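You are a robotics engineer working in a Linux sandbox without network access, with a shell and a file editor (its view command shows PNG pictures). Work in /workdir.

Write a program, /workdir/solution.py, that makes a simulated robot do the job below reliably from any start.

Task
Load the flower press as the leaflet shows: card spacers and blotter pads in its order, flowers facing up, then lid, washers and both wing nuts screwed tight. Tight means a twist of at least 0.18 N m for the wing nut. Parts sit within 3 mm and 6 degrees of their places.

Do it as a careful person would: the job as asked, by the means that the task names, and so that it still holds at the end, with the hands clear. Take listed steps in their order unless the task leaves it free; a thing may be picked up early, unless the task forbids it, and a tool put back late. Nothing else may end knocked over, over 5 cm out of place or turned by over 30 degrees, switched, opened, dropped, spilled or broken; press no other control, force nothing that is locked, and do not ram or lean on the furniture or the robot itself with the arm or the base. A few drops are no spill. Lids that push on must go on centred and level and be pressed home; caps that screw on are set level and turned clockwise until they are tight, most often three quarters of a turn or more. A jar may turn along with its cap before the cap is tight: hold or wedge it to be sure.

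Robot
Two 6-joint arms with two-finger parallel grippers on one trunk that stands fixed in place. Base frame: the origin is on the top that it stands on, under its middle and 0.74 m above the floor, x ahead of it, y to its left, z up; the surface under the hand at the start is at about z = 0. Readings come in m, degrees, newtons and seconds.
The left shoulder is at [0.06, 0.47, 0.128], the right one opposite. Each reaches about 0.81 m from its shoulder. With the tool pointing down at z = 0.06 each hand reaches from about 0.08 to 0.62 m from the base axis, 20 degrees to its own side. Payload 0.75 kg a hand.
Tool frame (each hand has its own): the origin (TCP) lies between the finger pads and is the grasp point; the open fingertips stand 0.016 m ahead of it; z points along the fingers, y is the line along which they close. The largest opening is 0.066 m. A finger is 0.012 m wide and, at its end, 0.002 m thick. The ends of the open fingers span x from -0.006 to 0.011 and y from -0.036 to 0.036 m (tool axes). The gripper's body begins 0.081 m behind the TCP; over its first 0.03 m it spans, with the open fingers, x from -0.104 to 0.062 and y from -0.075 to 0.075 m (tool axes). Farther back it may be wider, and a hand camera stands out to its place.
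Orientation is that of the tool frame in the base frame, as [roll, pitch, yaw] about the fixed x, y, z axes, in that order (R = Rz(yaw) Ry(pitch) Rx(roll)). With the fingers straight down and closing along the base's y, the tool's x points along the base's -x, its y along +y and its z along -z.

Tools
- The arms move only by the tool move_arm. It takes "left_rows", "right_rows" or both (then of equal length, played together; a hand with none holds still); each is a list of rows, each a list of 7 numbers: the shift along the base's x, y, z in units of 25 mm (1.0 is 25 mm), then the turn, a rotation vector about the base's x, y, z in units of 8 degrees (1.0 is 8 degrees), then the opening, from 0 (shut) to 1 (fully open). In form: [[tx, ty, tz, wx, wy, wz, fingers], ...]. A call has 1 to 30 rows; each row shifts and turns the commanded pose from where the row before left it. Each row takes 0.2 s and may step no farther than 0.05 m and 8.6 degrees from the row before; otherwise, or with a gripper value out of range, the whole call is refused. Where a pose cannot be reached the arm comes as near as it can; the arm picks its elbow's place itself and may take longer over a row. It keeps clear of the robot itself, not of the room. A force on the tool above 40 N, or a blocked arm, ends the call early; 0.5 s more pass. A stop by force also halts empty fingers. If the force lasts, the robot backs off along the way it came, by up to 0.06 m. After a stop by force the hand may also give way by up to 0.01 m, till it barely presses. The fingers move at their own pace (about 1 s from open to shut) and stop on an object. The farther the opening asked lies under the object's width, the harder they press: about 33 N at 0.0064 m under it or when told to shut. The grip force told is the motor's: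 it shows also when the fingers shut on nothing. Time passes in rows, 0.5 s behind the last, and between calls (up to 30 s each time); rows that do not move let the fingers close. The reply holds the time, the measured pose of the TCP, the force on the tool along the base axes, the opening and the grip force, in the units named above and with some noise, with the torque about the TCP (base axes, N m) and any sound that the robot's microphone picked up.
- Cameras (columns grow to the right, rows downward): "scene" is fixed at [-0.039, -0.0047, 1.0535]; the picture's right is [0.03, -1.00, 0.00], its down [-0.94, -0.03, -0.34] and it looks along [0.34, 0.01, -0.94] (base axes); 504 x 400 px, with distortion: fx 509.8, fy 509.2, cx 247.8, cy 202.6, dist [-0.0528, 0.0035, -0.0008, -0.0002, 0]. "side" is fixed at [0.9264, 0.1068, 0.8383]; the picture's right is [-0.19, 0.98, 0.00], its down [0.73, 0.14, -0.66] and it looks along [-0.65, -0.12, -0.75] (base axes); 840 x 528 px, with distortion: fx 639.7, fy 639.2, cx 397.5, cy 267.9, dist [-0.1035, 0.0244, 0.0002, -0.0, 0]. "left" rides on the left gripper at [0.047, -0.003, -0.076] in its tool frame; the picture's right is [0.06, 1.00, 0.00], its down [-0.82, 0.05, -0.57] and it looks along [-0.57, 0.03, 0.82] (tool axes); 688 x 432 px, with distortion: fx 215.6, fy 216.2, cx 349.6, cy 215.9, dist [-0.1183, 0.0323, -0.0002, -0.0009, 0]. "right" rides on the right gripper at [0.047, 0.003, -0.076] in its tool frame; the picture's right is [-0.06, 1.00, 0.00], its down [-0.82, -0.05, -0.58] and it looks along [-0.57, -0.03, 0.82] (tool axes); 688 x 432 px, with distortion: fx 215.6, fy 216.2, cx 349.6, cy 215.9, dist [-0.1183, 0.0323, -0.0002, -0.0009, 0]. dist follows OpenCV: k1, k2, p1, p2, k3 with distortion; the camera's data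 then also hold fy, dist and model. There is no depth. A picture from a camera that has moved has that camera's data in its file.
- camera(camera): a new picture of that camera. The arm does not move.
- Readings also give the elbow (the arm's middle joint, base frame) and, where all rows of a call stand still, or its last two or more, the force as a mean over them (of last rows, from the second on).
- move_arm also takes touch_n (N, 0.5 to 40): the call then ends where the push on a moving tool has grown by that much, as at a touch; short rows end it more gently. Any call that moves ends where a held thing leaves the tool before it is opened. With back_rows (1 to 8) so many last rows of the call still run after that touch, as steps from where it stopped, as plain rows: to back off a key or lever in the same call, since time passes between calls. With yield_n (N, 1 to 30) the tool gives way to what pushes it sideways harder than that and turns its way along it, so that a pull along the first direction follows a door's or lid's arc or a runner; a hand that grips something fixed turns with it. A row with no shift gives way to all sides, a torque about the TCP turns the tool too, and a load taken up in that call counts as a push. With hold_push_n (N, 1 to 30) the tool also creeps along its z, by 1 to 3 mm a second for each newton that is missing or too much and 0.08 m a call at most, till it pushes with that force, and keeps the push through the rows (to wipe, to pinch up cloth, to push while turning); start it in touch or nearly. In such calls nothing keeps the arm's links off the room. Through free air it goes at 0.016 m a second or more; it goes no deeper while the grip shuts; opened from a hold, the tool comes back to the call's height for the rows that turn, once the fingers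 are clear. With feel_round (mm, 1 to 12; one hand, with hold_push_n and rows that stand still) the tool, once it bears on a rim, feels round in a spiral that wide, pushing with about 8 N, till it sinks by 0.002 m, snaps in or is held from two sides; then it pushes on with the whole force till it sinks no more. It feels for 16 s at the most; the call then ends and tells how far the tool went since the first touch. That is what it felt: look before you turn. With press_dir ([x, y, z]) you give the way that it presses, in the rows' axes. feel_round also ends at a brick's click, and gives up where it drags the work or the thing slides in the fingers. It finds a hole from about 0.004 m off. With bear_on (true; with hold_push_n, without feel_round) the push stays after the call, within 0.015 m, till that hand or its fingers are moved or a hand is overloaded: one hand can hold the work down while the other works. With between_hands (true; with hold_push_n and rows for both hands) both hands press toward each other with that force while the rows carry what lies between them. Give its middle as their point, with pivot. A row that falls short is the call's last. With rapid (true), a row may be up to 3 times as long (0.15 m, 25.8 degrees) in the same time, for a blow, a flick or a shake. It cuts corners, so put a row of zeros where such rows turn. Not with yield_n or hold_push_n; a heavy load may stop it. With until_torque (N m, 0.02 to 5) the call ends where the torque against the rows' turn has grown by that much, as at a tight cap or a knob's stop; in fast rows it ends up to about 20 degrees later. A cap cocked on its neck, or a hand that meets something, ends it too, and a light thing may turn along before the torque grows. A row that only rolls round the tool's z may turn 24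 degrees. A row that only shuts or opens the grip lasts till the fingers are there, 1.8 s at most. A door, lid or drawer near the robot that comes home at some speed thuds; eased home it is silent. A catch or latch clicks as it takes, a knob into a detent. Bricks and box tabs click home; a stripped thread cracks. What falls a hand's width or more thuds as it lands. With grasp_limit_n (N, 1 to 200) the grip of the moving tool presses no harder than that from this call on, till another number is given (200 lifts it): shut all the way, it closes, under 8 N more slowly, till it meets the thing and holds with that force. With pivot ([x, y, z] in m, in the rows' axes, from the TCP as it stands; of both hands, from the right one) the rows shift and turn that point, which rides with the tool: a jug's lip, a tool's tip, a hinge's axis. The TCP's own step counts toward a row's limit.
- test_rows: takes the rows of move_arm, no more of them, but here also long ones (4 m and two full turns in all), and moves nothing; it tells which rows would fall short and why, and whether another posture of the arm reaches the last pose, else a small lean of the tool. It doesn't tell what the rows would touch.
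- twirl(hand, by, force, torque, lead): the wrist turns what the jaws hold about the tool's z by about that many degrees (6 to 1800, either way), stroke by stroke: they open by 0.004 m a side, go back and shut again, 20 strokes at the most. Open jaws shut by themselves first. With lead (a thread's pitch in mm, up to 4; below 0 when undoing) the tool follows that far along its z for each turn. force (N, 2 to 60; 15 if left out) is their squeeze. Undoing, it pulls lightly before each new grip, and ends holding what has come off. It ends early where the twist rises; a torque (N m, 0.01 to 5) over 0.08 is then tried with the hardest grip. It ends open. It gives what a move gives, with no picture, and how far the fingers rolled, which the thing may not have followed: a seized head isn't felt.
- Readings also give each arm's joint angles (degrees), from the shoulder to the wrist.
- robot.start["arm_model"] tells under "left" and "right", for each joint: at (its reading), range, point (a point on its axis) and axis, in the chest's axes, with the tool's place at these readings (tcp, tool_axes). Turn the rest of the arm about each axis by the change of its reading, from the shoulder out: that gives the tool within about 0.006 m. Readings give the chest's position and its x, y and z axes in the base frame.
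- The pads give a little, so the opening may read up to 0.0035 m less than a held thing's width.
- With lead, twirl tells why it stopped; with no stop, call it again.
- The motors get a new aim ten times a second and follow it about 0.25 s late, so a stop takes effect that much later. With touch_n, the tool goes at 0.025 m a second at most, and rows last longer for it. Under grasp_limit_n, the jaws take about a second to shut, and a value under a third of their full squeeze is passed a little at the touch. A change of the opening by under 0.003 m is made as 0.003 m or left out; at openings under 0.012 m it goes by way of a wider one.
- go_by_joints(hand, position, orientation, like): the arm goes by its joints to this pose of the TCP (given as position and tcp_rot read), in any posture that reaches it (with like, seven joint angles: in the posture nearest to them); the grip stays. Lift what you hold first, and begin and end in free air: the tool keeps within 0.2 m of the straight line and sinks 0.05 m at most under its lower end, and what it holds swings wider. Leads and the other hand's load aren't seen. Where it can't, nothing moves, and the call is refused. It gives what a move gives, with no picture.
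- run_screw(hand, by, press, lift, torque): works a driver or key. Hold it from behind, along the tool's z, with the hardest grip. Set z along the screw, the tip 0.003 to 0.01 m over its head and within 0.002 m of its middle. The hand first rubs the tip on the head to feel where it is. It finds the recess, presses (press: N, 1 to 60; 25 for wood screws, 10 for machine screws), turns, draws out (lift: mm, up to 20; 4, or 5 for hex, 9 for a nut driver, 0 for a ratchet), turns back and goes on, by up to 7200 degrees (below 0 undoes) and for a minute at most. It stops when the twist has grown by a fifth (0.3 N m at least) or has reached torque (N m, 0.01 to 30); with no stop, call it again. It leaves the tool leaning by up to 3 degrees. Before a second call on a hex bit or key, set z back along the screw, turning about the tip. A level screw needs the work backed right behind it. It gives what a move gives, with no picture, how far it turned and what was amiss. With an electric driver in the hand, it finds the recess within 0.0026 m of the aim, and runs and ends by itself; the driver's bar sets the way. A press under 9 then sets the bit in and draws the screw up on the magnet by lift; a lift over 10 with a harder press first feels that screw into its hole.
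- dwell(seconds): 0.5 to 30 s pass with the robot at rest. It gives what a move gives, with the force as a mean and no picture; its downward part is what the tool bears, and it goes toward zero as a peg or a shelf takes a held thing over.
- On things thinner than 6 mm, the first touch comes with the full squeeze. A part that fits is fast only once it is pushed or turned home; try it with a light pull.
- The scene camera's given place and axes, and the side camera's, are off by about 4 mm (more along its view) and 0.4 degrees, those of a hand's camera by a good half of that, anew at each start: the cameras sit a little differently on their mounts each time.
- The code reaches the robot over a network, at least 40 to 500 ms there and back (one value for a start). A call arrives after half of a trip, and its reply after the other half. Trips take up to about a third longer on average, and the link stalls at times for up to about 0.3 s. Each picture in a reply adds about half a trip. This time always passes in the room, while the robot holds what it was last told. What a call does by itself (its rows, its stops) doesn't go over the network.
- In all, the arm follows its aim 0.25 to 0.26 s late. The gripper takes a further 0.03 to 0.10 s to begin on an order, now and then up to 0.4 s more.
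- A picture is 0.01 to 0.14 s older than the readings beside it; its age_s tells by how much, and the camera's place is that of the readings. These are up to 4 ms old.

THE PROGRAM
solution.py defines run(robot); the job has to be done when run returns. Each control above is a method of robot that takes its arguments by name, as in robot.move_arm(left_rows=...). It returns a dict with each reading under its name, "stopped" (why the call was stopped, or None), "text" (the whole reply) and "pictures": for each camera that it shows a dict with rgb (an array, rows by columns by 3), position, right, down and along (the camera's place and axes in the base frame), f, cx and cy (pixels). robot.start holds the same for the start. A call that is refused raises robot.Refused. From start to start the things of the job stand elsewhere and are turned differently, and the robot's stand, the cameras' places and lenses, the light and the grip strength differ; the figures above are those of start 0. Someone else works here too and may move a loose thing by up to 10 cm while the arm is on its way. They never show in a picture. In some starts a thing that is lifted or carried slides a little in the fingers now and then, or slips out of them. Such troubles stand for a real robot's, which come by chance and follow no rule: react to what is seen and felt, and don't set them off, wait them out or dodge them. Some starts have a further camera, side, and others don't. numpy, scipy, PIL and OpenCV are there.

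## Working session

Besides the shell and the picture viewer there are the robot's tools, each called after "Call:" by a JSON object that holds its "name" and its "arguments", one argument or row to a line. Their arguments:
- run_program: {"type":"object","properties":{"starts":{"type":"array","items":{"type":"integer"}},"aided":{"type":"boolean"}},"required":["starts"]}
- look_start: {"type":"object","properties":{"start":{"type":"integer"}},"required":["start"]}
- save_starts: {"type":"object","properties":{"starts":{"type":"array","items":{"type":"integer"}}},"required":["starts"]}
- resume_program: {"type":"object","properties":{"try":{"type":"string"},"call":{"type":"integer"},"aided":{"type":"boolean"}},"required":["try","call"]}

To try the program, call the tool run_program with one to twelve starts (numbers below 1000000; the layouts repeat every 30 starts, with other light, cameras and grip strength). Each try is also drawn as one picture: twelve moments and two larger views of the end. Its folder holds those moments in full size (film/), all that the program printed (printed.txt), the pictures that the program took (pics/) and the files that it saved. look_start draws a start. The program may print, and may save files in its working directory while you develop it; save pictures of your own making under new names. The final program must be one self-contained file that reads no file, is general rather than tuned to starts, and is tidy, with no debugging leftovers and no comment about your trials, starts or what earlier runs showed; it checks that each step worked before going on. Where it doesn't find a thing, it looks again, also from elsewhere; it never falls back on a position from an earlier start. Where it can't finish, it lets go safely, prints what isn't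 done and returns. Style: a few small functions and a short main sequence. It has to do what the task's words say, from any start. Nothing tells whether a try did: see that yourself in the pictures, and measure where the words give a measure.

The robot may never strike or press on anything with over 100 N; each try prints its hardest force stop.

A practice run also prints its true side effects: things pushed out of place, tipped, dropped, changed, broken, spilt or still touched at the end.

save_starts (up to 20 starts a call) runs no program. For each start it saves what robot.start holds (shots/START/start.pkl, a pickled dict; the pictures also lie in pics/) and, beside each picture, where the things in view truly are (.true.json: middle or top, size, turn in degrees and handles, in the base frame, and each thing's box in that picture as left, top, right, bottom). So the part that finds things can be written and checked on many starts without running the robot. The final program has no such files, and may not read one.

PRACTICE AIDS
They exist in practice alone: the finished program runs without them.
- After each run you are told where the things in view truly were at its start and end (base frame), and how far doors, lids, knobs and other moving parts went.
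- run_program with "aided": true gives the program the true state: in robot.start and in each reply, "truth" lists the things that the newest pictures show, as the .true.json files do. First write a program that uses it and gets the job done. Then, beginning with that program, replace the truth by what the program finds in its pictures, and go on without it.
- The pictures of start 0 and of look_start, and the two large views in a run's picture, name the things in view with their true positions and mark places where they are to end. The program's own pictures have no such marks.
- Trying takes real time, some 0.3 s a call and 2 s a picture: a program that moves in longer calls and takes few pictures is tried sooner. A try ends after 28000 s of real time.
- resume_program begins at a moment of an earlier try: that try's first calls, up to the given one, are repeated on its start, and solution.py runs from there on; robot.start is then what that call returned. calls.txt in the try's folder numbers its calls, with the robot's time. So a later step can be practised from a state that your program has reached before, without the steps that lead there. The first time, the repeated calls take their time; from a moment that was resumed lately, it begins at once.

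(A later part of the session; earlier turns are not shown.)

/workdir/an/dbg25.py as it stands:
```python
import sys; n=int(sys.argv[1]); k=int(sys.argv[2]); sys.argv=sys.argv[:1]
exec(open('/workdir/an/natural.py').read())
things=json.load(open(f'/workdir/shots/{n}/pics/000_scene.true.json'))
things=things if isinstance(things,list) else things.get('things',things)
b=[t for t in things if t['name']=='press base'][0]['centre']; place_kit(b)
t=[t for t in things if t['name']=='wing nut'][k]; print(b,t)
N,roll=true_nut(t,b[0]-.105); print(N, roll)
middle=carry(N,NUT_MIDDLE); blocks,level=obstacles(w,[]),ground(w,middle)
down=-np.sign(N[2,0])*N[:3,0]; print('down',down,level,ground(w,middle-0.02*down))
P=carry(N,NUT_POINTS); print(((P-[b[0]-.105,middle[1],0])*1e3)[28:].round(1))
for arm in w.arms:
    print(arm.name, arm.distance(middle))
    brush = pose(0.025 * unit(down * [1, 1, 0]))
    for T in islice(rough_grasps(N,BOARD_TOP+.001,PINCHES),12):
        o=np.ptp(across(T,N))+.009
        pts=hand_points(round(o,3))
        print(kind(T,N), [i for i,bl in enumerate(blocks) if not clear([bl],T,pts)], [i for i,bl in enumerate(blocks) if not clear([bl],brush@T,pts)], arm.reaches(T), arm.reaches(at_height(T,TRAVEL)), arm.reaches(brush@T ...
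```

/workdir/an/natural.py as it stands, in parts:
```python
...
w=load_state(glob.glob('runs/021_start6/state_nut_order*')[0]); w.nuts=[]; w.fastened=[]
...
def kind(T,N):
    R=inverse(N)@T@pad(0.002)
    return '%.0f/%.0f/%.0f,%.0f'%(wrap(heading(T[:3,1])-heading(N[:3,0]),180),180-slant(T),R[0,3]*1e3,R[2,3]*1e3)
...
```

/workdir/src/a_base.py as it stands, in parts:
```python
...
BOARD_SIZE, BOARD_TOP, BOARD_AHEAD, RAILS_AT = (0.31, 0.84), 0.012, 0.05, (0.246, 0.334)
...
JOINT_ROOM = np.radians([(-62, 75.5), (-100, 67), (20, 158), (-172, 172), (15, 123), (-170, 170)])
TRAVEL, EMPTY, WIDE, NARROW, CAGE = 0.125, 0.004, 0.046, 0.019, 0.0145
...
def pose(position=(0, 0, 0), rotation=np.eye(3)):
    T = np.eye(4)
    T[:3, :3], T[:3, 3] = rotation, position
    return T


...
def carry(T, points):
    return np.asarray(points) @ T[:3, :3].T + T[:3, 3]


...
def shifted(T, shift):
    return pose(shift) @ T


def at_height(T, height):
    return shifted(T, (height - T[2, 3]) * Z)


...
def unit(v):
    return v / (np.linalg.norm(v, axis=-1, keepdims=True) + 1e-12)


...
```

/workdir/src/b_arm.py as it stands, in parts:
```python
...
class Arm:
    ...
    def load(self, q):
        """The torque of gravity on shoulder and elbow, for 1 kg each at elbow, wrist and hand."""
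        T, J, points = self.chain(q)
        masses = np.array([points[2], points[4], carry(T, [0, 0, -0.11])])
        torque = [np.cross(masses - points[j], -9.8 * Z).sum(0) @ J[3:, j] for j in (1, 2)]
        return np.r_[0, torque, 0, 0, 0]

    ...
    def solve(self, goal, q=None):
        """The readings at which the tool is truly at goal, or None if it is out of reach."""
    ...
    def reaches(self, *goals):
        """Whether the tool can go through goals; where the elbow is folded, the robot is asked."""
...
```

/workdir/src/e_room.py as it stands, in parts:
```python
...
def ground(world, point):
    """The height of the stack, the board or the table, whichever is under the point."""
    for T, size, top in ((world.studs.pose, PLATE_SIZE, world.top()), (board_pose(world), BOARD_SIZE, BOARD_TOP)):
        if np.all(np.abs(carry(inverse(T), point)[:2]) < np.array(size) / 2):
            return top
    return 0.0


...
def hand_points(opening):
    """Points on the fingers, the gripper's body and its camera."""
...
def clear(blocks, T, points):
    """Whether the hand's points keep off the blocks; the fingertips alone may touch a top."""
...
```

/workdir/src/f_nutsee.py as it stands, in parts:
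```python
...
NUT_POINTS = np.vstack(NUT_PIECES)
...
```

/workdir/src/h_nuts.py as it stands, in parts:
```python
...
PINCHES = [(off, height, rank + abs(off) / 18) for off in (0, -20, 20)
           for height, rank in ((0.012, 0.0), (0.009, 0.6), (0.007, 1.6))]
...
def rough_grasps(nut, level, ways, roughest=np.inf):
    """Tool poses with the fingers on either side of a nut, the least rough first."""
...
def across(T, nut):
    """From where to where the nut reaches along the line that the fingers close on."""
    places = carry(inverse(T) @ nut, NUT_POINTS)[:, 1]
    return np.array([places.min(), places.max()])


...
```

```bash
cd /workdir; cat >> an/dbg25.py <<'E'
arm=w.arms[1]; print(np.degrees(JOINT_ROOM)); 
import pickle
st=pickle.load(open('shots/25/start.pkl','rb')); print(st['arm_model']['right']['range'])
JOINT_ROOM[0]=np.radians([-100,100])
for T in islice(rough_grasps(N,BOARD_TOP+.001,PINCHES,3),0,30):
    o=np.ptp(across(T,N))+.009; pts=hand_points(round(o,3))
    f=lambda P: None if (q:=arm.solve(P)) is None else np.degrees(q).round(0)
    print(kind(T,N),[i for i,bl in enumerate(blocks) if not clear([bl],pose(0.014 * unit(down * [1, 1, 0]))@T,pts)],f(T),f(pose(0.014 * unit(down * [1, 1, 0]))@T), f(at_height(T,TRAVEL)))
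E
python3 an/dbg25.py 25 1 | tail -38
```

```text
20/0/-3,13 [] [] True True False
[[ -62.    75.5]
 [-100.    67. ]
 [  20.   158. ]
 [-172.   172. ]
 [  15.   123. ]
 [-170.   170. ]]
[[-175.0, 175.0], [-104.0, 70.0], [0.0, 0.0], [2.0, 178.0], [-175.0, 175.0], [-105.0, 126.0], [-175.0, 175.0]]
0/0/-3,13 [] [  76.   21.  100.    2.   57. -157.] [  77.   22.   98.    2.   58. -155.] [  76.   14.   91.    2.   73. -157.]
-0/0/-3,13 [] [75. 22. 99.  2. 58. 23.] [77. 23. 97.  2. 58. 25.] [75. 15. 90.  2. 74. 23.]
0/0/-3,10 [] [  76.   21.  101.    2.   57. -157.] [  77.   22.   99.    2.   57. -155.] [  76.   14.   92.    2.   73. -157.]
-0/0/-3,10 [] [75. 22. 99.  2. 57. 23.] [77. 23. 98.  2. 58. 25.] [75. 15. 90.  2. 73. 23.]
0/8/-3,13 [] [  78.   17.  107.   -3.   47. -152.] [  79.   19.  105.   -3.   48. -150.] [  78.   10.   98.   -2.   64. -153.]
-0/8/-3,13 [] [ 77.  18. 105.  -3.  48.  28.] [ 79.  19. 104.  -3.  49.  30.] [77. 11. 97. -2. 64. 26.]
0/8/-3,13 [] [  74.   26.   93.    6.   67. -160.] [  76.   27.   91.    6.   68. -158.] [  74.   19.   84.    5.   83. -159.]
-0/8/-3,13 [] [74. 27. 91.  6. 68. 20.] [75. 28. 89.  6. 68. 21.] [74. 20. 82.  5. 83. 21.]
-20/0/-2,13 [3] [  76.   22.  100.    2.   57. -137.] [  77.   23.   98.    2.   58. -135.] [  76.   14.   91.    2.   73. -137.]
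-20/0/-2,13 [] [75. 22. 99.  2. 58. 43.] [77. 23. 97.  2. 58. 44.] [75. 15. 90.  2. 74. 43.]
20/0/-3,13 [] None None None
20/0/-3,13 [] [75. 22. 98.  2. 58.  3.] [77. 23. 97.  2. 58.  5.] [75. 15. 90.  2. 74.  3.]
0/8/-3,10 [] [  78.   17.  107.   -3.   47. -152.] [  79.   18.  106.   -3.   48. -150.] [  78.    9.   99.   -2.   64. -153.]
-0/8/-3,10 [] [ 77.  18. 106.  -3.  48.  28.] [ 79.  19. 104.  -3.  48.  30.] [77. 10. 97. -2. 64. 26.]
0/8/-3,10 [] [  74.   25.   93.    6.   67. -160.] [  76.   26.   92.    6.   67. -158.] [  74.   19.   85.    5.   82. -159.]
-0/8/-3,10 [] [74. 26. 92.  6. 67. 20.] [75. 27. 90.  6. 68. 21.] [74. 20. 83.  5. 83. 21.]
0/15/-3,13 [] [  79.   15.  113.  -10.   39. -145.] [  81.   16.  111.  -10.   40. -143.] [  79.    6.  104.   -7.   56. -149.]
-0/15/-3,13 [] [ 79.  15. 111.  -9.  39.  34.] [ 81.  16. 110. -10.  40.  36.] [ 79.   7. 103.  -7.  56.  30.]
0/15/-3,13 [] [  73.   30.   86.    8.   76. -162.] [  74.   31.   84.    8.   77. -160.] [  73.   24.   77.    8.   91. -160.]
-0/15/-3,13 [9] [72. 31. 84.  8. 77. 18.] [74. 32. 83.  8. 77. 20.] [72. 25. 75.  8. 92. 20.]
0/0/-3,8 [] [  76.   21.  101.    2.   56. -156.] [  78.   22.   99.    2.   57. -155.] [  76.   13.   92.    2.   73. -156.]
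-0/0/-3,8 [] [ 76.  22. 100.   2.  57.  23.] [77. 23. 98.  2. 58. 25.] [76. 14. 91.  2. 73. 23.]
-20/0/-2,10 [3] [  76.   21.  100.    2.   57. -136.] [  78.   22.   99.    2.   58. -135.] [  76.   14.   91.    2.   73. -136.]
-20/0/-2,10 [] [75. 22. 99.  2. 57. 43.] [77. 23. 97.  2. 58. 45.] [75. 15. 90.  2. 73. 43.]
20/0/-4,10 [] None None None
20/0/-4,10 [] [75. 22. 99.  2. 57.  3.] [77. 23. 98.  2. 58.  5.] [75. 15. 90.  2. 73.  3.]
-20/8/-3,13 [3] [  79.   19.  105.   -6.   50. -129.] [  81.   20.  103.   -6.   51. -127.] [  79.   11.   96.   -5.   66. -131.]
-20/8/-3,13 [3] [ 78.  19. 104.  -6.  50.  50.] [ 80.  20. 102.  -6.  51.  52.] [78. 12. 95. -4. 66. 48.]
20/8/-3,13 [] None None None
20/8/-3,13 [] [ 76.  18. 106.   1.  47.   4.] [ 78.  19. 105.   1.  47.   6.] [76. 10. 97.  1. 63.  4.]
```

```bash
cd /workdir; cat >> an/dbg25.py <<'E'
JOINT_ROOM[0]=np.radians([-62,75.5])
print('--')
for dx in (-.0015,0,.0015):
  M=shifted(N,dx*X)
  print(dx, [ground(w, p - 0.004 * down) for p in carry(M, NUT_POINTS)].count(.012))
  for T in rough_grasps(M,BOARD_TOP+.001,PINCHES,3):
    o=np.ptp(across(T,M))+.009; pts=hand_points(round(o,3)); B=pose(0.014 * unit(down * [1, 1, 0]))
    if arm.reaches(T,B@T): print(kind(T,M),[i for i,bl in enumerate(blocks) if not clear([bl],T,pts)],[i for i,bl in enumerate(blocks) if not clear([bl],B@T,pts)],arm.reaches(at_height(T,TRAVEL)))
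E
python3 an/dbg25.py 25 1 | sed -n '/^--/,$p'
```

```text
--
-0.0015 7
-0/8/-3,13 [] [] True
0/15/-3,13 [] [] True
-0/15/-3,13 [9] [9] True
-20/8/-3,13 [] [3] True
-20/8/-3,13 [] [] True
0/15/-3,10 [] [] True
-0/15/-3,10 [9] [9] True
-0/8/-4,13 [] [] True
-0/8/-4,13 [] [] True
0/22/-4,13 [9] [] True
-0/22/-4,13 [2, 9] [2, 9] True
-20/8/-2,10 [] [3] True
-20/8/-2,10 [] [] True
-20/15/-3,13 [] [3] True
-20/15/-3,13 [9] [9] True
-0/8/-4,10 [] [] True
-0/8/-4,10 [] [] True
0/22/-4,10 [] [] True
-0/22/-4,10 [2, 9] [2, 9] True
0 8
-0/8/-3,13 [] [] True
-0/8/-3,10 [] [] True
0/15/-3,13 [] [] True
-0/15/-3,13 [9] [9] True
-20/8/-3,13 [] [3] True
-20/8/-3,13 [] [] True
0/15/-3,10 [] [] True
-0/15/-3,10 [9] [9] True
-0/8/-4,13 [] [] True
-0/8/-4,13 [] [] True
0/22/-4,13 [9] [] True
-0/22/-4,13 [2, 9] [2, 9] True
-0/8/-3,8 [] [] True
-20/8/-2,10 [] [3] True
-20/8/-2,10 [] [] True
-20/15/-3,13 [] [3] True
-20/15/-3,13 [9] [9] True
-0/8/-4,10 [] [] True
-0/8/-4,10 [] [] True
0/22/-4,10 [] [] True
-0/22/-4,10 [2, 9] [2, 9] True
0.0015 9
0/8/-3,13 [] [] True
-0/8/-3,13 [] [] True
-0/8/-3,10 [] [] True
0/15/-3,13 [] [] True
-0/15/-3,13 [9] [9] True
-20/8/-3,13 [] [3] True
-20/8/-3,13 [] [] True
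0/15/-3,10 [] [] True
-0/15/-3,10 [9] [9] True
-0/8/-4,13 [] [] True
-0/8/-4,13 [] [] True
0/22/-4,13 [9] [9] True
-0/22/-4,13 [2, 9] [2, 9] True
-0/8/-3,8 [] [] True
-20/8/-2,10 [] [3] True
-20/8/-2,10 [] [] True
-20/15/-3,13 [] [3] True
-20/15/-3,13 [9] [9] True
-0/8/-4,10 [] [] True
-0/8/-4,10 [] [] True
0/22/-4,10 [9] [] True
-0/22/-4,10 [2, 9] [2, 9] True
```

```bash
cd /workdir; head -c 600 an/load.py; python3 an/natural.py 25 7 5 15 21; grep -n "0.004 \* down" -A4 src/h_nuts.py
```

```text
import pickle,sys,glob,json,zlib
from PIL import Image
exec(open('/workdir/solution.py').read())
def picture(f):
    d=json.load(open(f[:-4]+'.json')); d['rgb']=np.array(Image.open(f).convert('RGB')); return d
def load_state(f):
    w=inflate(pickle.loads(zlib.decompress(open(f,'rb').read()))); w.adjust(1); return w
def load_views(run,w):
    calls,views,start=pickle.load(open(run+'/calls.pkl','rb'))
    files=[f for f in sorted(glob.glob(run+'/pics/*.png')) if not f.split('/')[-1].startswith('000') and ('left' in f or 'right' in f)]
    files=files[-len(views):]
    for f,(n,name,q,P,b) in zi25 [44. 26.] 155.0 115 0.0 l: -90/8/-0,9o29>-14,14,-45 -90/8/-0,9o29>-14,14,-45 -90/15/-0,9o29>-14,14,-45 1.2s
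25 [ -14. -104.] 140.0 84 -25.0 r: -0/8/-4,13o40>-19,16,0 0/15/-3,13o41>-19,16,0 0/15/-3,13o41>-19,16,0 1.1s
7 [-15. 248.] -5.0 85 -25.0 l: -90/0/3,8o28>-20,0,45 -90/0/3,8o28>-20,0,45 -90/0/3,8o28>-20,0,-45 0.6s
7 [ -20. -255.] -76.0 98 -15.0 r: -0/8/1,11o42 -0/8/1,11o42 -0/8/1,11o42 0.0s
5 [34. 11.] 111.0 115 0.0 r: 0/0/-0,10o43 0/0/0,10o43 0/8/0,12o43 0.1s
5 [ -12. -158.] 14.0 82 26.0 r: 0/0/3,13o41>-24,-6,0 0/0/3,13o41>-24,-6,0 0/0/3,13o41>-24,-6,0 0.1s
15 [ -6. -81.] 33.0 74 36.0 r: -0/0/2,13o39>-21,-14,0 -0/0/2,13o39>-21,-14,0 -0/0/2,13o39>-21,-14,0 0.1s
15 [-53. 160.] 138.0 98 -15.0 l: 0/8/1,11o42 0/8/1,11o42 0/8/1,11o42 0.0s
21 [-7. 58.] 153.0 78 -29.0 l: 0/0/-2,13o40>-22,11,0 0/0/-2,13o40>-22,11,0 0/0/-2,13o40>-22,11,0 0.1s
21 [ 65. 170.] 76.0 115 0.0 l: -0/20/0,11o43 -0/20/0,11o43 -0/20/0,11o43 0.0s
139:    if abs(down[2]) > 0.33 and any(ground(world, point - 0.004 * down) > level for point in carry(nut, NUT_POINTS)):
140-        for distance in (0.025, 0.014):
141-            brush = pose(distance * unit(down * [1, 1, 0]))
142-            yield from with_room(arm, blocks, nut, rough_grasps(nut, BOARD_TOP + 0.001, PINCHES, 3), [brush])
143-    yield from with_room(arm, blocks, nut, tip_grasps(arm, nut, level))
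```

Call:
{"name": "run_program", "arguments": {
  "starts": [210,212,216,217,8,222,225,226,230,232,234,235],
  "aided": true
}}

```text
start 210: the program ran to its end; ended at 1183 s after 675 calls; force stops 0; side effects: none; picture: runs/026_start210/film.png
truly, at the start (base frame, m): card spacer middle [0.342, 0.285, 0.022], turned -90.0 degrees; blotter pad middle [0.419, -0.295, 0.022], turned -90.0 degrees; card spacer middle [0.265, -0.295, 0.022], turned -90.0 degrees; blotter pad middle [0.265, 0.285, 0.022], turned -90.0 degrees; card spacer middle [0.496, 0.285, 0.022], turned -90.0 degrees; blotter pad middle [0.42, -0.005, 0.022], turned -90.0 degrees; card spacer middle [0.342, -0.295, 0.022], turned -90.0 degrees; blotter pad middle [0.419, 0.285, 0.022], turned -90.0 degrees; card spacer middle [0.496, -0.295, 0.022], turned -90.0 degrees; press lid middle [0.498, -0.005, 0.025], turned -90.0 degrees; nylon washer middle [0.41, 0.142, 0.022], turned -90.0 degrees; nylon washer middle [0.41, -0.152, 0.022], turned -90.0 degrees; wing nut middle [0.205, 0.136, 0.006], turned 159.0 degrees; wing nut middle [0.212, 0.001, 0.005], turned -90.0 degrees; press base middle [0.33, -0.005, 0.049], turned -90.0 degrees; flower press board middle [0.38, -0.005, 0.01], turned -90.0 degrees
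truly, at the end (base frame, m): card spacer middle [0.329, -0.006, 0.044], turned -90.0 degrees; blotter pad middle [0.331, -0.004, 0.032], turned -90.0 degrees; card spacer middle [0.329, -0.003, 0.052], turned -91.0 degrees; blotter pad middle [0.33, -0.006, 0.04], turned -90.0 degrees; card spacer middle [0.329, -0.005, 0.06], turned -91.0 degrees; blotter pad middle [0.329, -0.003, 0.048], turned -91.0 degrees; card spacer middle [0.331, -0.004, 0.036], turned -90.0 degrees; blotter pad middle [0.329, -0.005, 0.056], turned -91.0 degrees; card spacer middle [0.329, -0.004, 0.028], turned -91.0 degrees; press lid middle [0.331, -0.005, 0.067], turned -91.0 degrees; nylon washer middle [0.33, 0.065, 0.074], turned -93.0 degrees; nylon washer middle [0.329, -0.074, 0.074], turned -91.0 degrees; wing nut middle [0.331, 0.065, 0.085], turned -38.0 degrees; wing nut middle [0.329, -0.074, 0.085], turned 71.0 degrees; press base middle [0.33, -0.005, 0.049], turned -91.0 degrees; flower press board middle [0.38, -0.005, 0.01], turned -90.0 degrees
The right wing nut is tight at about 0.30 N m.
The left wing nut is tight at about 0.30 N m.
The press is loaded and screwed tight.

start 212: the program ran to its end; ended at 1050 s after 645 calls; force stops 0; side effects: none; picture: runs/026_start212/film.png
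truly, at the start (base frame, m): card spacer middle [0.342, 0.235, 0.022], turned -90.0 degrees; blotter pad middle [0.419, -0.345, 0.022], turned -90.0 degrees; card spacer middle [0.265, -0.345, 0.022], turned -90.0 degrees; blotter pad middle [0.265, 0.235, 0.022], turned -90.0 degrees; card spacer middle [0.496, 0.235, 0.022], turned -90.0 degrees; blotter pad middle [0.42, -0.055, 0.022], turned -90.0 degrees; card spacer middle [0.342, -0.345, 0.022], turned -90.0 degrees; blotter pad middle [0.419, 0.235, 0.022], turned -90.0 degrees; card spacer middle [0.496, -0.345, 0.022], turned -90.0 degrees; press lid middle [0.498, -0.055, 0.025], turned -90.0 degrees; nylon washer middle [0.41, 0.092, 0.022], turned -90.0 degrees; nylon washer middle [0.41, -0.202, 0.022], turned -90.0 degrees; wing nut middle [0.285, -0.086, 0.017], turned 96.0 degrees; wing nut middle [0.206, -0.405, 0.006], turned -121.0 degrees; press base middle [0.33, -0.055, 0.049], turned -90.0 degrees; flower press board middle [0.38, -0.055, 0.01], turned -90.0 degrees
truly, at the end (base frame, m): card spacer middle [0.33, -0.054, 0.06], turned -90.0 degrees; blotter pad middle [0.33, -0.054, 0.032], turned -90.0 degrees; card spacer middle [0.33, -0.054, 0.036], turned -91.0 degrees; blotter pad middle [0.33, -0.054, 0.04], turned -91.0 degrees; card spacer middle [0.33, -0.054, 0.044], turned -91.0 degrees; blotter pad middle [0.331, -0.053, 0.048], turned -91.0 degrees; card spacer middle [0.33, -0.053, 0.028], turned -90.0 degrees; blotter pad middle [0.329, -0.054, 0.056], turned -90.0 degrees; card spacer middle [0.329, -0.054, 0.052], turned -90.0 degrees; press lid middle [0.33, -0.053, 0.067], turned -90.0 degrees; nylon washer middle [0.33, 0.016, 0.074], turned -89.0 degrees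; nylon washer middle [0.329, -0.124, 0.074], turned -89.0 degrees; wing nut middle [0.331, 0.016, 0.085], turned 130.0 degrees; wing nut middle [0.205, -0.406, 0.006], turned -121.0 degrees; press base middle [0.33, -0.054, 0.049], turned -91.0 degrees; flower press board middle [0.38, -0.055, 0.01], turned -90.0 degrees
The left wing nut is tight at about 0.35 N m.
Not finished, as the wing nut is not where it was. Not fitted or not tight: wing nut.

start 216: the program ran to its end; ended at 1433 s after 694 calls; force stops 0; side effects: none; picture: runs/026_start216/film.png
truly, at the start (base frame, m): card spacer middle [0.342, 0.235, 0.022], turned -90.0 degrees; blotter pad middle [0.419, -0.345, 0.022], turned -90.0 degrees; card spacer middle [0.265, -0.345, 0.022], turned -90.0 degrees; blotter pad middle [0.265, 0.235, 0.022], turned -90.0 degrees; card spacer middle [0.496, 0.235, 0.022], turned -90.0 degrees; blotter pad middle [0.42, -0.055, 0.022], turned -90.0 degrees; card spacer middle [0.342, -0.345, 0.022], turned -90.0 degrees; blotter pad middle [0.419, 0.235, 0.022], turned -90.0 degrees; card spacer middle [0.496, -0.345, 0.022], turned -90.0 degrees; press lid middle [0.498, -0.055, 0.025], turned -90.0 degrees; nylon washer middle [0.41, 0.092, 0.022], turned -90.0 degrees; nylon washer middle [0.41, -0.202, 0.022], turned -90.0 degrees; wing nut middle [0.26, -0.161, 0.017], turned 80.0 degrees; wing nut middle [0.215, -0.061, 0.005], turned 90.0 degrees; press base middle [0.33, -0.055, 0.049], turned -90.0 degrees; flower press board middle [0.38, -0.055, 0.01], turned -90.0 degrees
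truly, at the end (base frame, m): card spacer middle [0.332, -0.056, 0.044], turned -91.0 degrees; blotter pad middle [0.33, -0.054, 0.032], turned -91.0 degrees; card spacer middle [0.332, -0.054, 0.052], turned -91.0 degrees; blotter pad middle [0.332, -0.056, 0.04], turned -91.0 degrees; card spacer middle [0.33, -0.056, 0.06], turned -91.0 degrees; blotter pad middle [0.331, -0.054, 0.048], turned -91.0 degrees; card spacer middle [0.329, -0.054, 0.036], turned -91.0 degrees; blotter pad middle [0.33, -0.056, 0.056], turned -91.0 degrees; card spacer middle [0.329, -0.055, 0.028], turned -91.0 degrees; press lid middle [0.33, -0.056, 0.067], turned -91.0 degrees; nylon washer middle [0.331, 0.015, 0.074], turned -90.0 degrees; nylon washer middle [0.329, -0.124, 0.074], turned -90.0 degrees; wing nut middle [0.329, -0.125, 0.085], turned -118.0 degrees; wing nut middle [0.331, 0.015, 0.085], turned 136.0 degrees; press base middle [0.33, -0.055, 0.049], turned -91.0 degrees; flower press board middle [0.38, -0.055, 0.01], turned -90.0 degrees
The left wing nut is tight at about 0.31 N m.
The right wing nut is tight at about 0.35 N m.
The press is loaded and screwed tight.

start 217: the program ran to its end; ended at 1323 s after 711 calls; force stops 0; side effects: none; picture: runs/026_start217/film.png
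truly, at the start (base frame, m): card spacer middle [0.342, 0.335, 0.022], turned -90.0 degrees; blotter pad middle [0.419, -0.245, 0.022], turned -90.0 degrees; card spacer middle [0.265, -0.245, 0.022], turned -90.0 degrees; blotter pad middle [0.265, 0.335, 0.022], turned -90.0 degrees; card spacer middle [0.496, 0.335, 0.022], turned -90.0 degrees; blotter pad middle [0.42, 0.045, 0.022], turned -90.0 degrees; card spacer middle [0.342, -0.245, 0.022], turned -90.0 degrees; blotter pad middle [0.419, 0.335, 0.022], turned -90.0 degrees; card spacer middle [0.496, -0.245, 0.022], turned -90.0 degrees; press lid middle [0.498, 0.045, 0.025], turned -90.0 degrees; nylon washer middle [0.41, 0.192, 0.022], turned -90.0 degrees; nylon washer middle [0.41, -0.102, 0.022], turned -90.0 degrees; wing nut middle [0.21, 0.293, 0.008], turned -5.0 degrees; wing nut middle [0.205, -0.21, 0.006], turned -76.0 degrees; press base middle [0.33, 0.045, 0.049], turned -90.0 degrees; flower press board middle [0.38, 0.045, 0.01], turned -90.0 degrees
truly, at the end (base frame, m): card spacer middle [0.329, 0.045, 0.052], turned -91.0 degrees; blotter pad middle [0.33, 0.046, 0.032], turned -91.0 degrees; card spacer middle [0.33, 0.046, 0.036], turned -91.0 degrees; blotter pad middle [0.331, 0.047, 0.04], turned -90.0 degrees; card spacer middle [0.33, 0.046, 0.044], turned -90.0 degrees; blotter pad middle [0.33, 0.046, 0.048], turned -90.0 degrees; card spacer middle [0.329, 0.046, 0.028], turned -90.0 degrees; blotter pad middle [0.331, 0.045, 0.056], turned -91.0 degrees; card spacer middle [0.33, 0.045, 0.06], turned -90.0 degrees; press lid middle [0.33, 0.044, 0.067], turned -90.0 degrees; nylon washer middle [0.331, 0.115, 0.074], turned -90.0 degrees; nylon washer middle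 [0.329, -0.024, 0.074], turned -89.0 degrees; wing nut middle [0.331, 0.116, 0.085], turned 145.0 degrees; wing nut middle [0.329, -0.024, 0.085], turned -133.0 degrees; press base middle [0.33, 0.046, 0.049], turned -91.0 degrees; flower press board middle [0.38, 0.045, 0.01], turned -90.0 degrees
The right wing nut is tight at about 0.40 N m.
The left wing nut is tight at about 0.29 N m.
The press is loaded and screwed tight.

start 8: the program ran to its end; ended at 1253 s after 713 calls; force stops 0; side effects: none; picture: runs/026_start8/film.png
truly, at the start (base frame, m): card spacer middle [0.342, 0.235, 0.022], turned -90.0 degrees; blotter pad middle [0.419, -0.345, 0.022], turned -90.0 degrees; card spacer middle [0.265, -0.345, 0.022], turned -90.0 degrees; blotter pad middle [0.265, 0.235, 0.022], turned -90.0 degrees; card spacer middle [0.496, 0.235, 0.022], turned -90.0 degrees; blotter pad middle [0.42, -0.055, 0.022], turned -90.0 degrees; card spacer middle [0.342, -0.345, 0.022], turned -90.0 degrees; blotter pad middle [0.419, 0.235, 0.022], turned -90.0 degrees; card spacer middle [0.496, -0.345, 0.022], turned -90.0 degrees; press lid middle [0.498, -0.055, 0.025], turned -90.0 degrees; nylon washer middle [0.41, 0.092, 0.022], turned -90.0 degrees; nylon washer middle [0.41, -0.202, 0.022], turned -90.0 degrees; wing nut middle [0.235, 0.01, 0.017], turned 112.0 degrees; wing nut middle [0.202, -0.327, 0.006], turned -63.0 degrees; press base middle [0.33, -0.055, 0.049], turned -90.0 degrees; flower press board middle [0.38, -0.055, 0.01], turned -90.0 degrees
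truly, at the end (base frame, m): card spacer middle [0.33, -0.055, 0.044], turned -90.0 degrees; blotter pad middle [0.33, -0.056, 0.032], turned -91.0 degrees; card spacer middle [0.329, -0.055, 0.052], turned -90.0 degrees; blotter pad middle [0.331, -0.056, 0.04], turned -91.0 degrees; card spacer middle [0.329, -0.055, 0.06], turned -90.0 degrees; blotter pad middle [0.331, -0.053, 0.048], turned -91.0 degrees; card spacer middle [0.33, -0.055, 0.036], turned -91.0 degrees; blotter pad middle [0.329, -0.055, 0.056], turned -90.0 degrees; card spacer middle [0.33, -0.054, 0.028], turned -91.0 degrees; press lid middle [0.331, -0.054, 0.067], turned -90.0 degrees; nylon washer middle [0.33, 0.016, 0.074], turned -95.0 degrees; nylon washer middle [0.329, -0.124, 0.074], turned -95.0 degrees; wing nut middle [0.331, 0.016, 0.085], turned 132.0 degrees; wing nut middle [0.33, -0.124, 0.085], turned -111.0 degrees; press base middle [0.33, -0.054, 0.049], turned -90.0 degrees; flower press board middle [0.38, -0.055, 0.01], turned -90.0 degrees
The left wing nut is tight at about 0.40 N m.
The right wing nut is tight at about 0.33 N m.
The press is loaded and screwed tight.

start 222: the program ran to its end; ended at 855 s after 510 calls; force stops 0; side effects: none; picture: runs/026_start222/film.png
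truly, at the start (base frame, m): card spacer middle [0.342, 0.235, 0.022], turned -90.0 degrees; blotter pad middle [0.419, -0.345, 0.022], turned -90.0 degrees; card spacer middle [0.265, -0.345, 0.022], turned -90.0 degrees; blotter pad middle [0.265, 0.235, 0.022], turned -90.0 degrees; card spacer middle [0.496, 0.235, 0.022], turned -90.0 degrees; blotter pad middle [0.42, -0.055, 0.022], turned -90.0 degrees; card spacer middle [0.342, -0.345, 0.022], turned -90.0 degrees; blotter pad middle [0.419, 0.235, 0.022], turned -90.0 degrees; card spacer middle [0.496, -0.345, 0.022], turned -90.0 degrees; press lid middle [0.498, -0.055, 0.025], turned -90.0 degrees; nylon washer middle [0.41, 0.092, 0.022], turned -90.0 degrees; nylon washer middle [0.41, -0.202, 0.022], turned -90.0 degrees; wing nut middle [0.209, 0.082, 0.006], turned 78.0 degrees; wing nut middle [0.204, -0.047, 0.006], turned -78.0 degrees; press base middle [0.33, -0.055, 0.049], turned -90.0 degrees; flower press board middle [0.38, -0.055, 0.01], turned -90.0 degrees
truly, at the end (base frame, m): card spacer middle [0.33, -0.055, 0.059], turned -90.0 degrees; blotter pad middle [0.329, -0.054, 0.032], turned -90.0 degrees; card spacer middle [0.33, -0.054, 0.028], turned -90.0 degrees; blotter pad middle [0.33, -0.054, 0.04], turned -90.0 degrees; card spacer middle [0.331, -0.055, 0.044], turned -90.0 degrees; blotter pad middle [0.33, -0.054, 0.047], turned -90.0 degrees; card spacer middle [0.33, -0.054, 0.036], turned -90.0 degrees; blotter pad middle [0.33, -0.055, 0.055], turned -90.0 degrees; card spacer middle [0.33, -0.054, 0.051], turned -90.0 degrees; press lid middle [0.329, -0.055, 0.066], turned -90.0 degrees; nylon washer middle [0.329, 0.016, 0.073], turned -88.0 degrees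; nylon washer middle [0.33, -0.124, 0.073], turned -90.0 degrees; wing nut middle [0.209, 0.082, 0.006], turned 78.0 degrees; wing nut middle [0.204, -0.047, 0.006], turned -78.0 degrees; press base middle [0.33, -0.054, 0.049], turned -90.0 degrees; flower press board middle [0.38, -0.055, 0.01], turned -90.0 degrees
Not finished, as the wing nut is not where it was. Not fitted or not tight: wing nut, wing nut.

start 225: the program ran to its end; ended at 547 s after 303 calls; force stops 0; side effects: none; picture: runs/026_start225/film.png
truly, at the start (base frame, m): card spacer middle [0.342, 0.235, 0.022], turned -90.0 degrees; blotter pad middle [0.419, -0.345, 0.022], turned -90.0 degrees; card spacer middle [0.265, -0.345, 0.022], turned -90.0 degrees; blotter pad middle [0.265, 0.235, 0.022], turned -90.0 degrees; card spacer middle [0.496, 0.235, 0.022], turned -90.0 degrees; blotter pad middle [0.42, -0.055, 0.022], turned -90.0 degrees; card spacer middle [0.342, -0.345, 0.022], turned -90.0 degrees; blotter pad middle [0.419, 0.235, 0.022], turned -90.0 degrees; card spacer middle [0.496, -0.345, 0.022], turned -90.0 degrees; press lid middle [0.498, -0.055, 0.025], turned -90.0 degrees; nylon washer middle [0.41, 0.092, 0.022], turned -90.0 degrees; nylon washer middle [0.41, -0.202, 0.022], turned -90.0 degrees; wing nut middle [0.219, -0.136, 0.01], turned 33.0 degrees; wing nut middle [0.172, 0.105, 0.006], turned 138.0 degrees; press base middle [0.33, -0.055, 0.049], turned -90.0 degrees; flower press board middle [0.38, -0.055, 0.01], turned -90.0 degrees
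truly, at the end (base frame, m): card spacer middle [0.342, 0.235, 0.022], turned -90.0 degrees; blotter pad middle [0.331, -0.055, 0.032], turned -91.0 degrees; card spacer middle [0.331, -0.055, 0.028], turned -90.0 degrees; blotter pad middle [0.265, 0.235, 0.022], turned -90.0 degrees; card spacer middle [0.496, 0.235, 0.022], turned -90.0 degrees; blotter pad middle [0.42, -0.055, 0.022], turned -90.0 degrees; card spacer middle [0.321, -0.275, 0.02], turned -91.0 degrees; blotter pad middle [0.419, 0.235, 0.022], turned -90.0 degrees; card spacer middle [0.517, -0.347, 0.022], turned -92.0 degrees; press lid middle [0.498, -0.055, 0.025], turned -90.0 degrees; nylon washer middle [0.41, 0.092, 0.022], turned -90.0 degrees; nylon washer middle [0.41, -0.202, 0.022], turned -90.0 degrees; wing nut middle [0.219, -0.136, 0.01], turned 33.0 degrees; wing nut middle [0.172, 0.105, 0.006], turned 138.0 degrees; press base middle [0.33, -0.055, 0.049], turned -90.0 degrees; flower press board middle [0.38, -0.055, 0.01], turned -90.0 degrees
Not finished, as the right hand has lost its hold. Not fitted or not tight: card spacer, blue blotter pad, card spacer, yellow blotter pad, card spacer, green blotter pad, card spacer, lid, washer, washer, wing nut, wing nut.

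start 226: the program ran to its end; ended at 885 s after 560 calls; force stops 0; side effects: none; picture: runs/026_start226/film.png
truly, at the start (base frame, m): card spacer middle [0.292, 0.335, 0.022], turned -90.0 degrees; blotter pad middle [0.369, -0.245, 0.022], turned -90.0 degrees; card spacer middle [0.215, -0.245, 0.022], turned -90.0 degrees; blotter pad middle [0.215, 0.335, 0.022], turned -90.0 degrees; card spacer middle [0.446, 0.335, 0.022], turned -90.0 degrees; blotter pad middle [0.37, 0.045, 0.022], turned -90.0 degrees; card spacer middle [0.292, -0.245, 0.022], turned -90.0 degrees; blotter pad middle [0.369, 0.335, 0.022], turned -90.0 degrees; card spacer middle [0.446, -0.245, 0.022], turned -90.0 degrees; press lid middle [0.448, 0.045, 0.025], turned -90.0 degrees; nylon washer middle [0.36, 0.192, 0.022], turned -90.0 degrees; nylon washer middle [0.36, -0.102, 0.022], turned -90.0 degrees; wing nut middle [0.221, 0.174, 0.017], turned 119.0 degrees; wing nut middle [0.152, 0.1, 0.006], turned 2.0 degrees; press base middle [0.28, 0.045, 0.049], turned -90.0 degrees; flower press board middle [0.33, 0.045, 0.01], turned -90.0 degrees
truly, at the end (base frame, m): card spacer middle [0.282, 0.044, 0.051], turned -90.0 degrees; blotter pad middle [0.28, 0.045, 0.032], turned -90.0 degrees; card spacer middle [0.28, 0.045, 0.028], turned -91.0 degrees; blotter pad middle [0.282, 0.045, 0.04], turned -90.0 degrees; card spacer middle [0.282, 0.043, 0.044], turned -90.0 degrees; blotter pad middle [0.282, 0.043, 0.047], turned -90.0 degrees; card spacer middle [0.282, 0.045, 0.036], turned -90.0 degrees; blotter pad middle [0.282, 0.044, 0.055], turned -90.0 degrees; card spacer middle [0.282, 0.044, 0.059], turned -90.0 degrees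; press lid middle [0.281, 0.043, 0.066], turned -90.0 degrees; nylon washer middle [0.281, 0.114, 0.073], turned -90.0 degrees; nylon washer middle [0.28, -0.026, 0.073], turned -90.0 degrees; wing nut middle [0.221, 0.174, 0.017], turned 119.0 degrees; wing nut middle [0.152, 0.1, 0.006], turned 2.0 degrees; press base middle [0.281, 0.044, 0.049], turned -90.0 degrees; flower press board middle [0.33, 0.045, 0.01], turned -90.0 degrees
Not finished, as the wing nut cannot be made out. Not fitted or not tight: wing nut, wing nut.

start 230: the program ran to its end; ended at 1222 s after 733 calls; force stops 0; side effects: none; picture: runs/026_start230/film.png
truly, at the start (base frame, m): card spacer middle [0.342, 0.335, 0.022], turned -90.0 degrees; blotter pad middle [0.419, -0.245, 0.022], turned -90.0 degrees; card spacer middle [0.265, -0.245, 0.022], turned -90.0 degrees; blotter pad middle [0.265, 0.335, 0.022], turned -90.0 degrees; card spacer middle [0.496, 0.335, 0.022], turned -90.0 degrees; blotter pad middle [0.42, 0.045, 0.022], turned -90.0 degrees; card spacer middle [0.342, -0.245, 0.022], turned -90.0 degrees; blotter pad middle [0.419, 0.335, 0.022], turned -90.0 degrees; card spacer middle [0.496, -0.245, 0.022], turned -90.0 degrees; press lid middle [0.498, 0.045, 0.025], turned -90.0 degrees; nylon washer middle [0.41, 0.192, 0.022], turned -90.0 degrees; nylon washer middle [0.41, -0.102, 0.022], turned -90.0 degrees; wing nut middle [0.207, 0.298, 0.005], turned 144.0 degrees; wing nut middle [0.251, -0.129, 0.017], turned -104.0 degrees; press base middle [0.33, 0.045, 0.049], turned -90.0 degrees; flower press board middle [0.38, 0.045, 0.01], turned -90.0 degrees
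truly, at the end (base frame, m): card spacer middle [0.33, 0.045, 0.052], turned -91.0 degrees; blotter pad middle [0.331, 0.047, 0.032], turned -91.0 degrees; card spacer middle [0.33, 0.047, 0.028], turned -91.0 degrees; blotter pad middle [0.331, 0.047, 0.04], turned -91.0 degrees; card spacer middle [0.331, 0.046, 0.044], turned -90.0 degrees; blotter pad middle [0.33, 0.045, 0.048], turned -90.0 degrees; card spacer middle [0.331, 0.046, 0.036], turned -91.0 degrees; blotter pad middle [0.33, 0.045, 0.056], turned -90.0 degrees; card spacer middle [0.331, 0.046, 0.06], turned -91.0 degrees; press lid middle [0.33, 0.045, 0.067], turned -91.0 degrees; nylon washer middle [0.331, 0.116, 0.074], turned -91.0 degrees; nylon washer middle [0.33, -0.024, 0.074], turned -90.0 degrees; wing nut middle [0.331, 0.116, 0.085], turned -44.0 degrees; wing nut middle [0.329, -0.024, 0.085], turned -113.0 degrees; press base middle [0.33, 0.046, 0.049], turned -91.0 degrees; flower press board middle [0.38, 0.045, 0.01], turned -90.0 degrees
The right wing nut is tight at about 0.35 N m.
The left wing nut is tight at about 0.30 N m.
The press is loaded and screwed tight.

start 232: the program ran to its end; ended at 1296 s after 753 calls; force stops 0; side effects: none; picture: runs/026_start232/film.png
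truly, at the start (base frame, m): card spacer middle [0.342, 0.235, 0.022], turned -90.0 degrees; blotter pad middle [0.419, -0.345, 0.022], turned -90.0 degrees; card spacer middle [0.265, -0.345, 0.022], turned -90.0 degrees; blotter pad middle [0.265, 0.235, 0.022], turned -90.0 degrees; card spacer middle [0.496, 0.235, 0.022], turned -90.0 degrees; blotter pad middle [0.42, -0.055, 0.022], turned -90.0 degrees; card spacer middle [0.342, -0.345, 0.022], turned -90.0 degrees; blotter pad middle [0.419, 0.235, 0.022], turned -90.0 degrees; card spacer middle [0.496, -0.345, 0.022], turned -90.0 degrees; press lid middle [0.498, -0.055, 0.025], turned -90.0 degrees; nylon washer middle [0.41, 0.092, 0.022], turned -90.0 degrees; nylon washer middle [0.41, -0.202, 0.022], turned -90.0 degrees; wing nut middle [0.198, 0.061, 0.006], turned 178.0 degrees; wing nut middle [0.207, -0.244, 0.006], turned -177.0 degrees; press base middle [0.33, -0.055, 0.049], turned -90.0 degrees; flower press board middle [0.38, -0.055, 0.01], turned -90.0 degrees
truly, at the end (base frame, m): card spacer middle [0.33, -0.054, 0.044], turned -91.0 degrees; blotter pad middle [0.33, -0.054, 0.032], turned -91.0 degrees; card spacer middle [0.329, -0.053, 0.052], turned -90.0 degrees; blotter pad middle [0.33, -0.055, 0.04], turned -91.0 degrees; card spacer middle [0.33, -0.055, 0.06], turned -91.0 degrees; blotter pad middle [0.329, -0.053, 0.048], turned -90.0 degrees; card spacer middle [0.33, -0.054, 0.036], turned -91.0 degrees; blotter pad middle [0.33, -0.055, 0.056], turned -91.0 degrees; card spacer middle [0.33, -0.053, 0.028], turned -91.0 degrees; press lid middle [0.331, -0.054, 0.067], turned -90.0 degrees; nylon washer middle [0.33, 0.015, 0.074], turned -88.0 degrees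; nylon washer middle [0.33, -0.124, 0.074], turned -86.0 degrees; wing nut middle [0.331, 0.016, 0.085], turned -47.0 degrees; wing nut middle [0.329, -0.124, 0.085], turned -118.0 degrees; press base middle [0.33, -0.054, 0.049], turned -91.0 degrees; flower press board middle [0.38, -0.055, 0.01], turned -90.0 degrees
The left wing nut is tight at about 0.36 N m.
The right wing nut is tight at about 0.36 N m.
The press is loaded and screwed tight.

start 234: the program ran to its end; ended at 1395 s after 747 calls; force stops 0; side effects: none; picture: runs/026_start234/film.png
truly, at the start (base frame, m): card spacer middle [0.342, 0.235, 0.022], turned -90.0 degrees; blotter pad middle [0.419, -0.345, 0.022], turned -90.0 degrees; card spacer middle [0.265, -0.345, 0.022], turned -90.0 degrees; blotter pad middle [0.265, 0.235, 0.022], turned -90.0 degrees; card spacer middle [0.496, 0.235, 0.022], turned -90.0 degrees; blotter pad middle [0.42, -0.055, 0.022], turned -90.0 degrees; card spacer middle [0.342, -0.345, 0.022], turned -90.0 degrees; blotter pad middle [0.419, 0.235, 0.022], turned -90.0 degrees; card spacer middle [0.496, -0.345, 0.022], turned -90.0 degrees; press lid middle [0.498, -0.055, 0.025], turned -90.0 degrees; nylon washer middle [0.41, 0.092, 0.022], turned -90.0 degrees; nylon washer middle [0.41, -0.202, 0.022], turned -90.0 degrees; wing nut middle [0.272, -0.175, 0.017], turned -121.0 degrees; wing nut middle [0.17, -0.358, 0.006], turned 136.0 degrees; press base middle [0.33, -0.055, 0.049], turned -90.0 degrees; flower press board middle [0.38, -0.055, 0.01], turned -90.0 degrees
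truly, at the end (base frame, m): card spacer middle [0.331, -0.055, 0.044], turned -90.0 degrees; blotter pad middle [0.331, -0.054, 0.032], turned -91.0 degrees; card spacer middle [0.329, -0.056, 0.052], turned -91.0 degrees; blotter pad middle [0.331, -0.056, 0.04], turned -90.0 degrees; card spacer middle [0.33, -0.056, 0.06], turned -91.0 degrees; blotter pad middle [0.329, -0.055, 0.048], turned -91.0 degrees; card spacer middle [0.33, -0.055, 0.036], turned -91.0 degrees; blotter pad middle [0.33, -0.056, 0.056], turned -91.0 degrees; card spacer middle [0.331, -0.054, 0.028], turned -91.0 degrees; press lid middle [0.33, -0.054, 0.067], turned -90.0 degrees; nylon washer middle [0.331, 0.015, 0.074], turned -91.0 degrees; nylon washer middle [0.33, -0.124, 0.074], turned -85.0 degrees; wing nut middle [0.331, 0.015, 0.085], turned -43.0 degrees; wing nut middle [0.329, -0.125, 0.085], turned -122.0 degrees; press base middle [0.33, -0.055, 0.049], turned -91.0 degrees; flower press board middle [0.38, -0.055, 0.01], turned -90.0 degrees
The left wing nut is tight at about 0.34 N m.
The right wing nut is tight at about 0.36 N m.
The press is loaded and screwed tight.

start 235: the program ran to its end; ended at 778 s after 489 calls; force stops 0; side effects: none; picture: runs/026_start235/film.png
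truly, at the start (base frame, m): card spacer middle [0.292, 0.335, 0.022], turned -90.0 degrees; blotter pad middle [0.369, -0.245, 0.022], turned -90.0 degrees; card spacer middle [0.215, -0.245, 0.022], turned -90.0 degrees; blotter pad middle [0.215, 0.335, 0.022], turned -90.0 degrees; card spacer middle [0.446, 0.335, 0.022], turned -90.0 degrees; blotter pad middle [0.37, 0.045, 0.022], turned -90.0 degrees; card spacer middle [0.292, -0.245, 0.022], turned -90.0 degrees; blotter pad middle [0.369, 0.335, 0.022], turned -90.0 degrees; card spacer middle [0.446, -0.245, 0.022], turned -90.0 degrees; press lid middle [0.448, 0.045, 0.025], turned -90.0 degrees; nylon washer middle [0.36, 0.192, 0.022], turned -90.0 degrees; nylon washer middle [0.36, -0.102, 0.022], turned -90.0 degrees; wing nut middle [0.219, 0.071, 0.017], turned 155.0 degrees; wing nut middle [0.161, -0.059, 0.008], turned 140.0 degrees; press base middle [0.28, 0.045, 0.049], turned -90.0 degrees; flower press board middle [0.33, 0.045, 0.01], turned -90.0 degrees
truly, at the end (base frame, m): card spacer middle [0.279, 0.045, 0.051], turned -90.0 degrees; blotter pad middle [0.279, 0.046, 0.032], turned -90.0 degrees; card spacer middle [0.279, 0.045, 0.028], turned -90.0 degrees; blotter pad middle [0.279, 0.046, 0.04], turned -90.0 degrees; card spacer middle [0.279, 0.046, 0.044], turned -90.0 degrees; blotter pad middle [0.279, 0.045, 0.047], turned -90.0 degrees; card spacer middle [0.279, 0.046, 0.036], turned -90.0 degrees; blotter pad middle [0.279, 0.044, 0.055], turned -90.0 degrees; card spacer middle [0.279, 0.045, 0.059], turned -90.0 degrees; press lid middle [0.281, 0.045, 0.066], turned -90.0 degrees; nylon washer middle [0.281, 0.116, 0.073], turned -90.0 degrees; nylon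 washer middle [0.281, -0.024, 0.073], turned -90.0 degrees; wing nut middle [0.219, 0.071, 0.017], turned 155.0 degrees; wing nut middle [0.161, -0.059, 0.008], turned 140.0 degrees; press base middle [0.28, 0.046, 0.049], turned -90.0 degrees; flower press board middle [0.33, 0.045, 0.01], turned -90.0 degrees
Not finished, as there is no room to grasp a wing nut. Not fitted or not tight: wing nut, wing nut.
```

```bash
cd /workdir; for s in 210 212 216 217 8 222 225 226 230 232 234 235; do echo "== $s"; grep -E "SETBACK|RECHECK|SOUND|Trace|Error" runs/026_start$s/log.txt | cut -c1-130; done
```

```text
== 210
[664 1162] RECHECK [(5, 0.04), (9, -0.01), (11, 0.04), (14, 0.01), (18, 0.05), (20, 0.02), (23, 0.0), (26, 0.04), (29, 0.02), (32,
== 212
[537 892] SETBACK fasten_nut (-1,) the wing nut is not where it was
[551 912] SETBACK fasten_nut (-1,) the wing nut is not where it was
[565 934] SETBACK fasten_nut (-1,) the wing nut is not where it was
[579 954] SETBACK fasten_nut (-1,) the wing nut is not where it was
[593 974] SETBACK fasten_nut (-1,) the wing nut is not where it was
[607 994] SETBACK fasten_nut (-1,) the wing nut is not where it was
[621 1014] SETBACK fasten_nut (-1,) the wing nut is not where it was
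[635 1036] SETBACK fasten_nut (-1,) the wing nut is not where it was
== 216
[684 1414] RECHECK [(4, 0.05), (7, 0.01), (10, 0.05), (13, 0.01), (16, 0.03), (19, 0.02), (22, 0.02), (24, 0.02), (28, 0.06), (30,
== 217
[700 1300] RECHECK [(35, 0.04), (38, 0.01), (41, 0.04), (44, 0.02), (47, 0.05), (50, 0.02), (53, 0.04), (56, 0.06), (59, 0.16), (6
== 8
[703 1236] RECHECK [(14, 0.02), (17, 0.03), (20, 0.03), (22, 0.0), (25, 0.05), (28, 0.02), (31, 0.03), (34, 0.07), (37, 0.15), (40
== 222
[392 669] SETBACK fasten_nut (-1,) the wing nut is not where it was
[406 690] SETBACK fasten_nut (-1,) the wing nut is not where it was
[427 729] SETBACK fasten_nut (-1,) the wing nut is not where it was
[441 750] SETBACK fasten_nut (-1,) the wing nut is not where it was
[455 771] SETBACK fasten_nut (-1,) the wing nut is not where it was
[472 799] SETBACK fasten_nut (-1,) the wing nut is not where it was
[486 819] SETBACK fasten_nut (-1,) the wing nut is not where it was
[500 840] SETBACK fasten_nut (-1,) the wing nut is not where it was
== 225
[116 210] SOUND thud
[116 210] SETBACK stack_plate ('card',) stopped in row 8 (right hand): the held thing left the tool
[140 247] SETBACK stack_plate ('card',) the right hand has lost its hold
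[165 292] SETBACK stack_plate ('card',) the right hand has lost its hold
[189 335] SETBACK stack_plate ('card',) the right hand has lost its hold
[214 381] SETBACK stack_plate ('card',) the right hand has lost its hold
[239 426] SETBACK stack_plate ('card',) the right hand has lost its hold
[265 474] SETBACK stack_plate ('card',) the right hand has lost its hold
[292 522] SETBACK stack_plate ('card',) the right hand has lost its hold
== 226
[436 618] SETBACK fasten_nut (-1,) the wing nut cannot be made out
[452 654] SETBACK fasten_nut (-1,) the wing nut cannot be made out
[468 690] SETBACK fasten_nut (-1,) the wing nut cannot be made out
[484 725] SETBACK fasten_nut (-1,) the wing nut cannot be made out
[500 759] SETBACK fasten_nut (-1,) the wing nut cannot be made out
[517 794] SETBACK fasten_nut (-1,) the wing nut cannot be made out
[533 827] SETBACK fasten_nut (-1,) the wing nut cannot be made out
[549 862] SETBACK fasten_nut (-1,) the wing nut cannot be made out
== 230
[722 1200] RECHECK [(9, 0.07), (12, 0.01), (15, 0.03), (18, 0.01), (21, 0.03), (24, 0.06), (27, 0.06), (30, 0.03), (33, 0.06), (36
== 232
[238 340] SETBACK stack_plate ('card',) stopped in row 10 (right hand): the held thing left the tool
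[743 1280] RECHECK [(5, 0.02), (8, 0.03), (12, 0.0), (15, 0.03), (17, 0.03), (20, 0.04), (23, 0.0), (26, 0.07), (29, 0.12), (32, 0
== 234
[405 588] SETBACK fasten_nut (1,) the wing nut is not where it was
[485 740] SETBACK fasten_nut (1,) the wing nut has come off the stud
[737 1378] RECHECK [(3, 0.05), (7, 0.03), (10, 0.02), (13, 0.02), (16, 0.01), (19, 0.03), (22, 0.05), (25, 0.04), (28, 0.07), (30,
== 235
[402 658] SETBACK fasten_nut (-1,) there is no room to grasp a wing nut
[413 672] SETBACK fasten_nut (-1,) there is no room to grasp a wing nut
[424 686] SETBACK fasten_nut (-1,) there is no room to grasp a wing nut
[435 701] SETBACK fasten_nut (-1,) there is no room to grasp a wing nut
[446 715] SETBACK fasten_nut (-1,) there is no room to grasp a wing nut
[457 729] SETBACK fasten_nut (-1,) there is no room to grasp a wing nut
[468 748] SETBACK fasten_nut (-1,) there is no room to grasp a wing nut
[479 762] SETBACK fasten_nut (-1,) there is no room to grasp a wing nut
```

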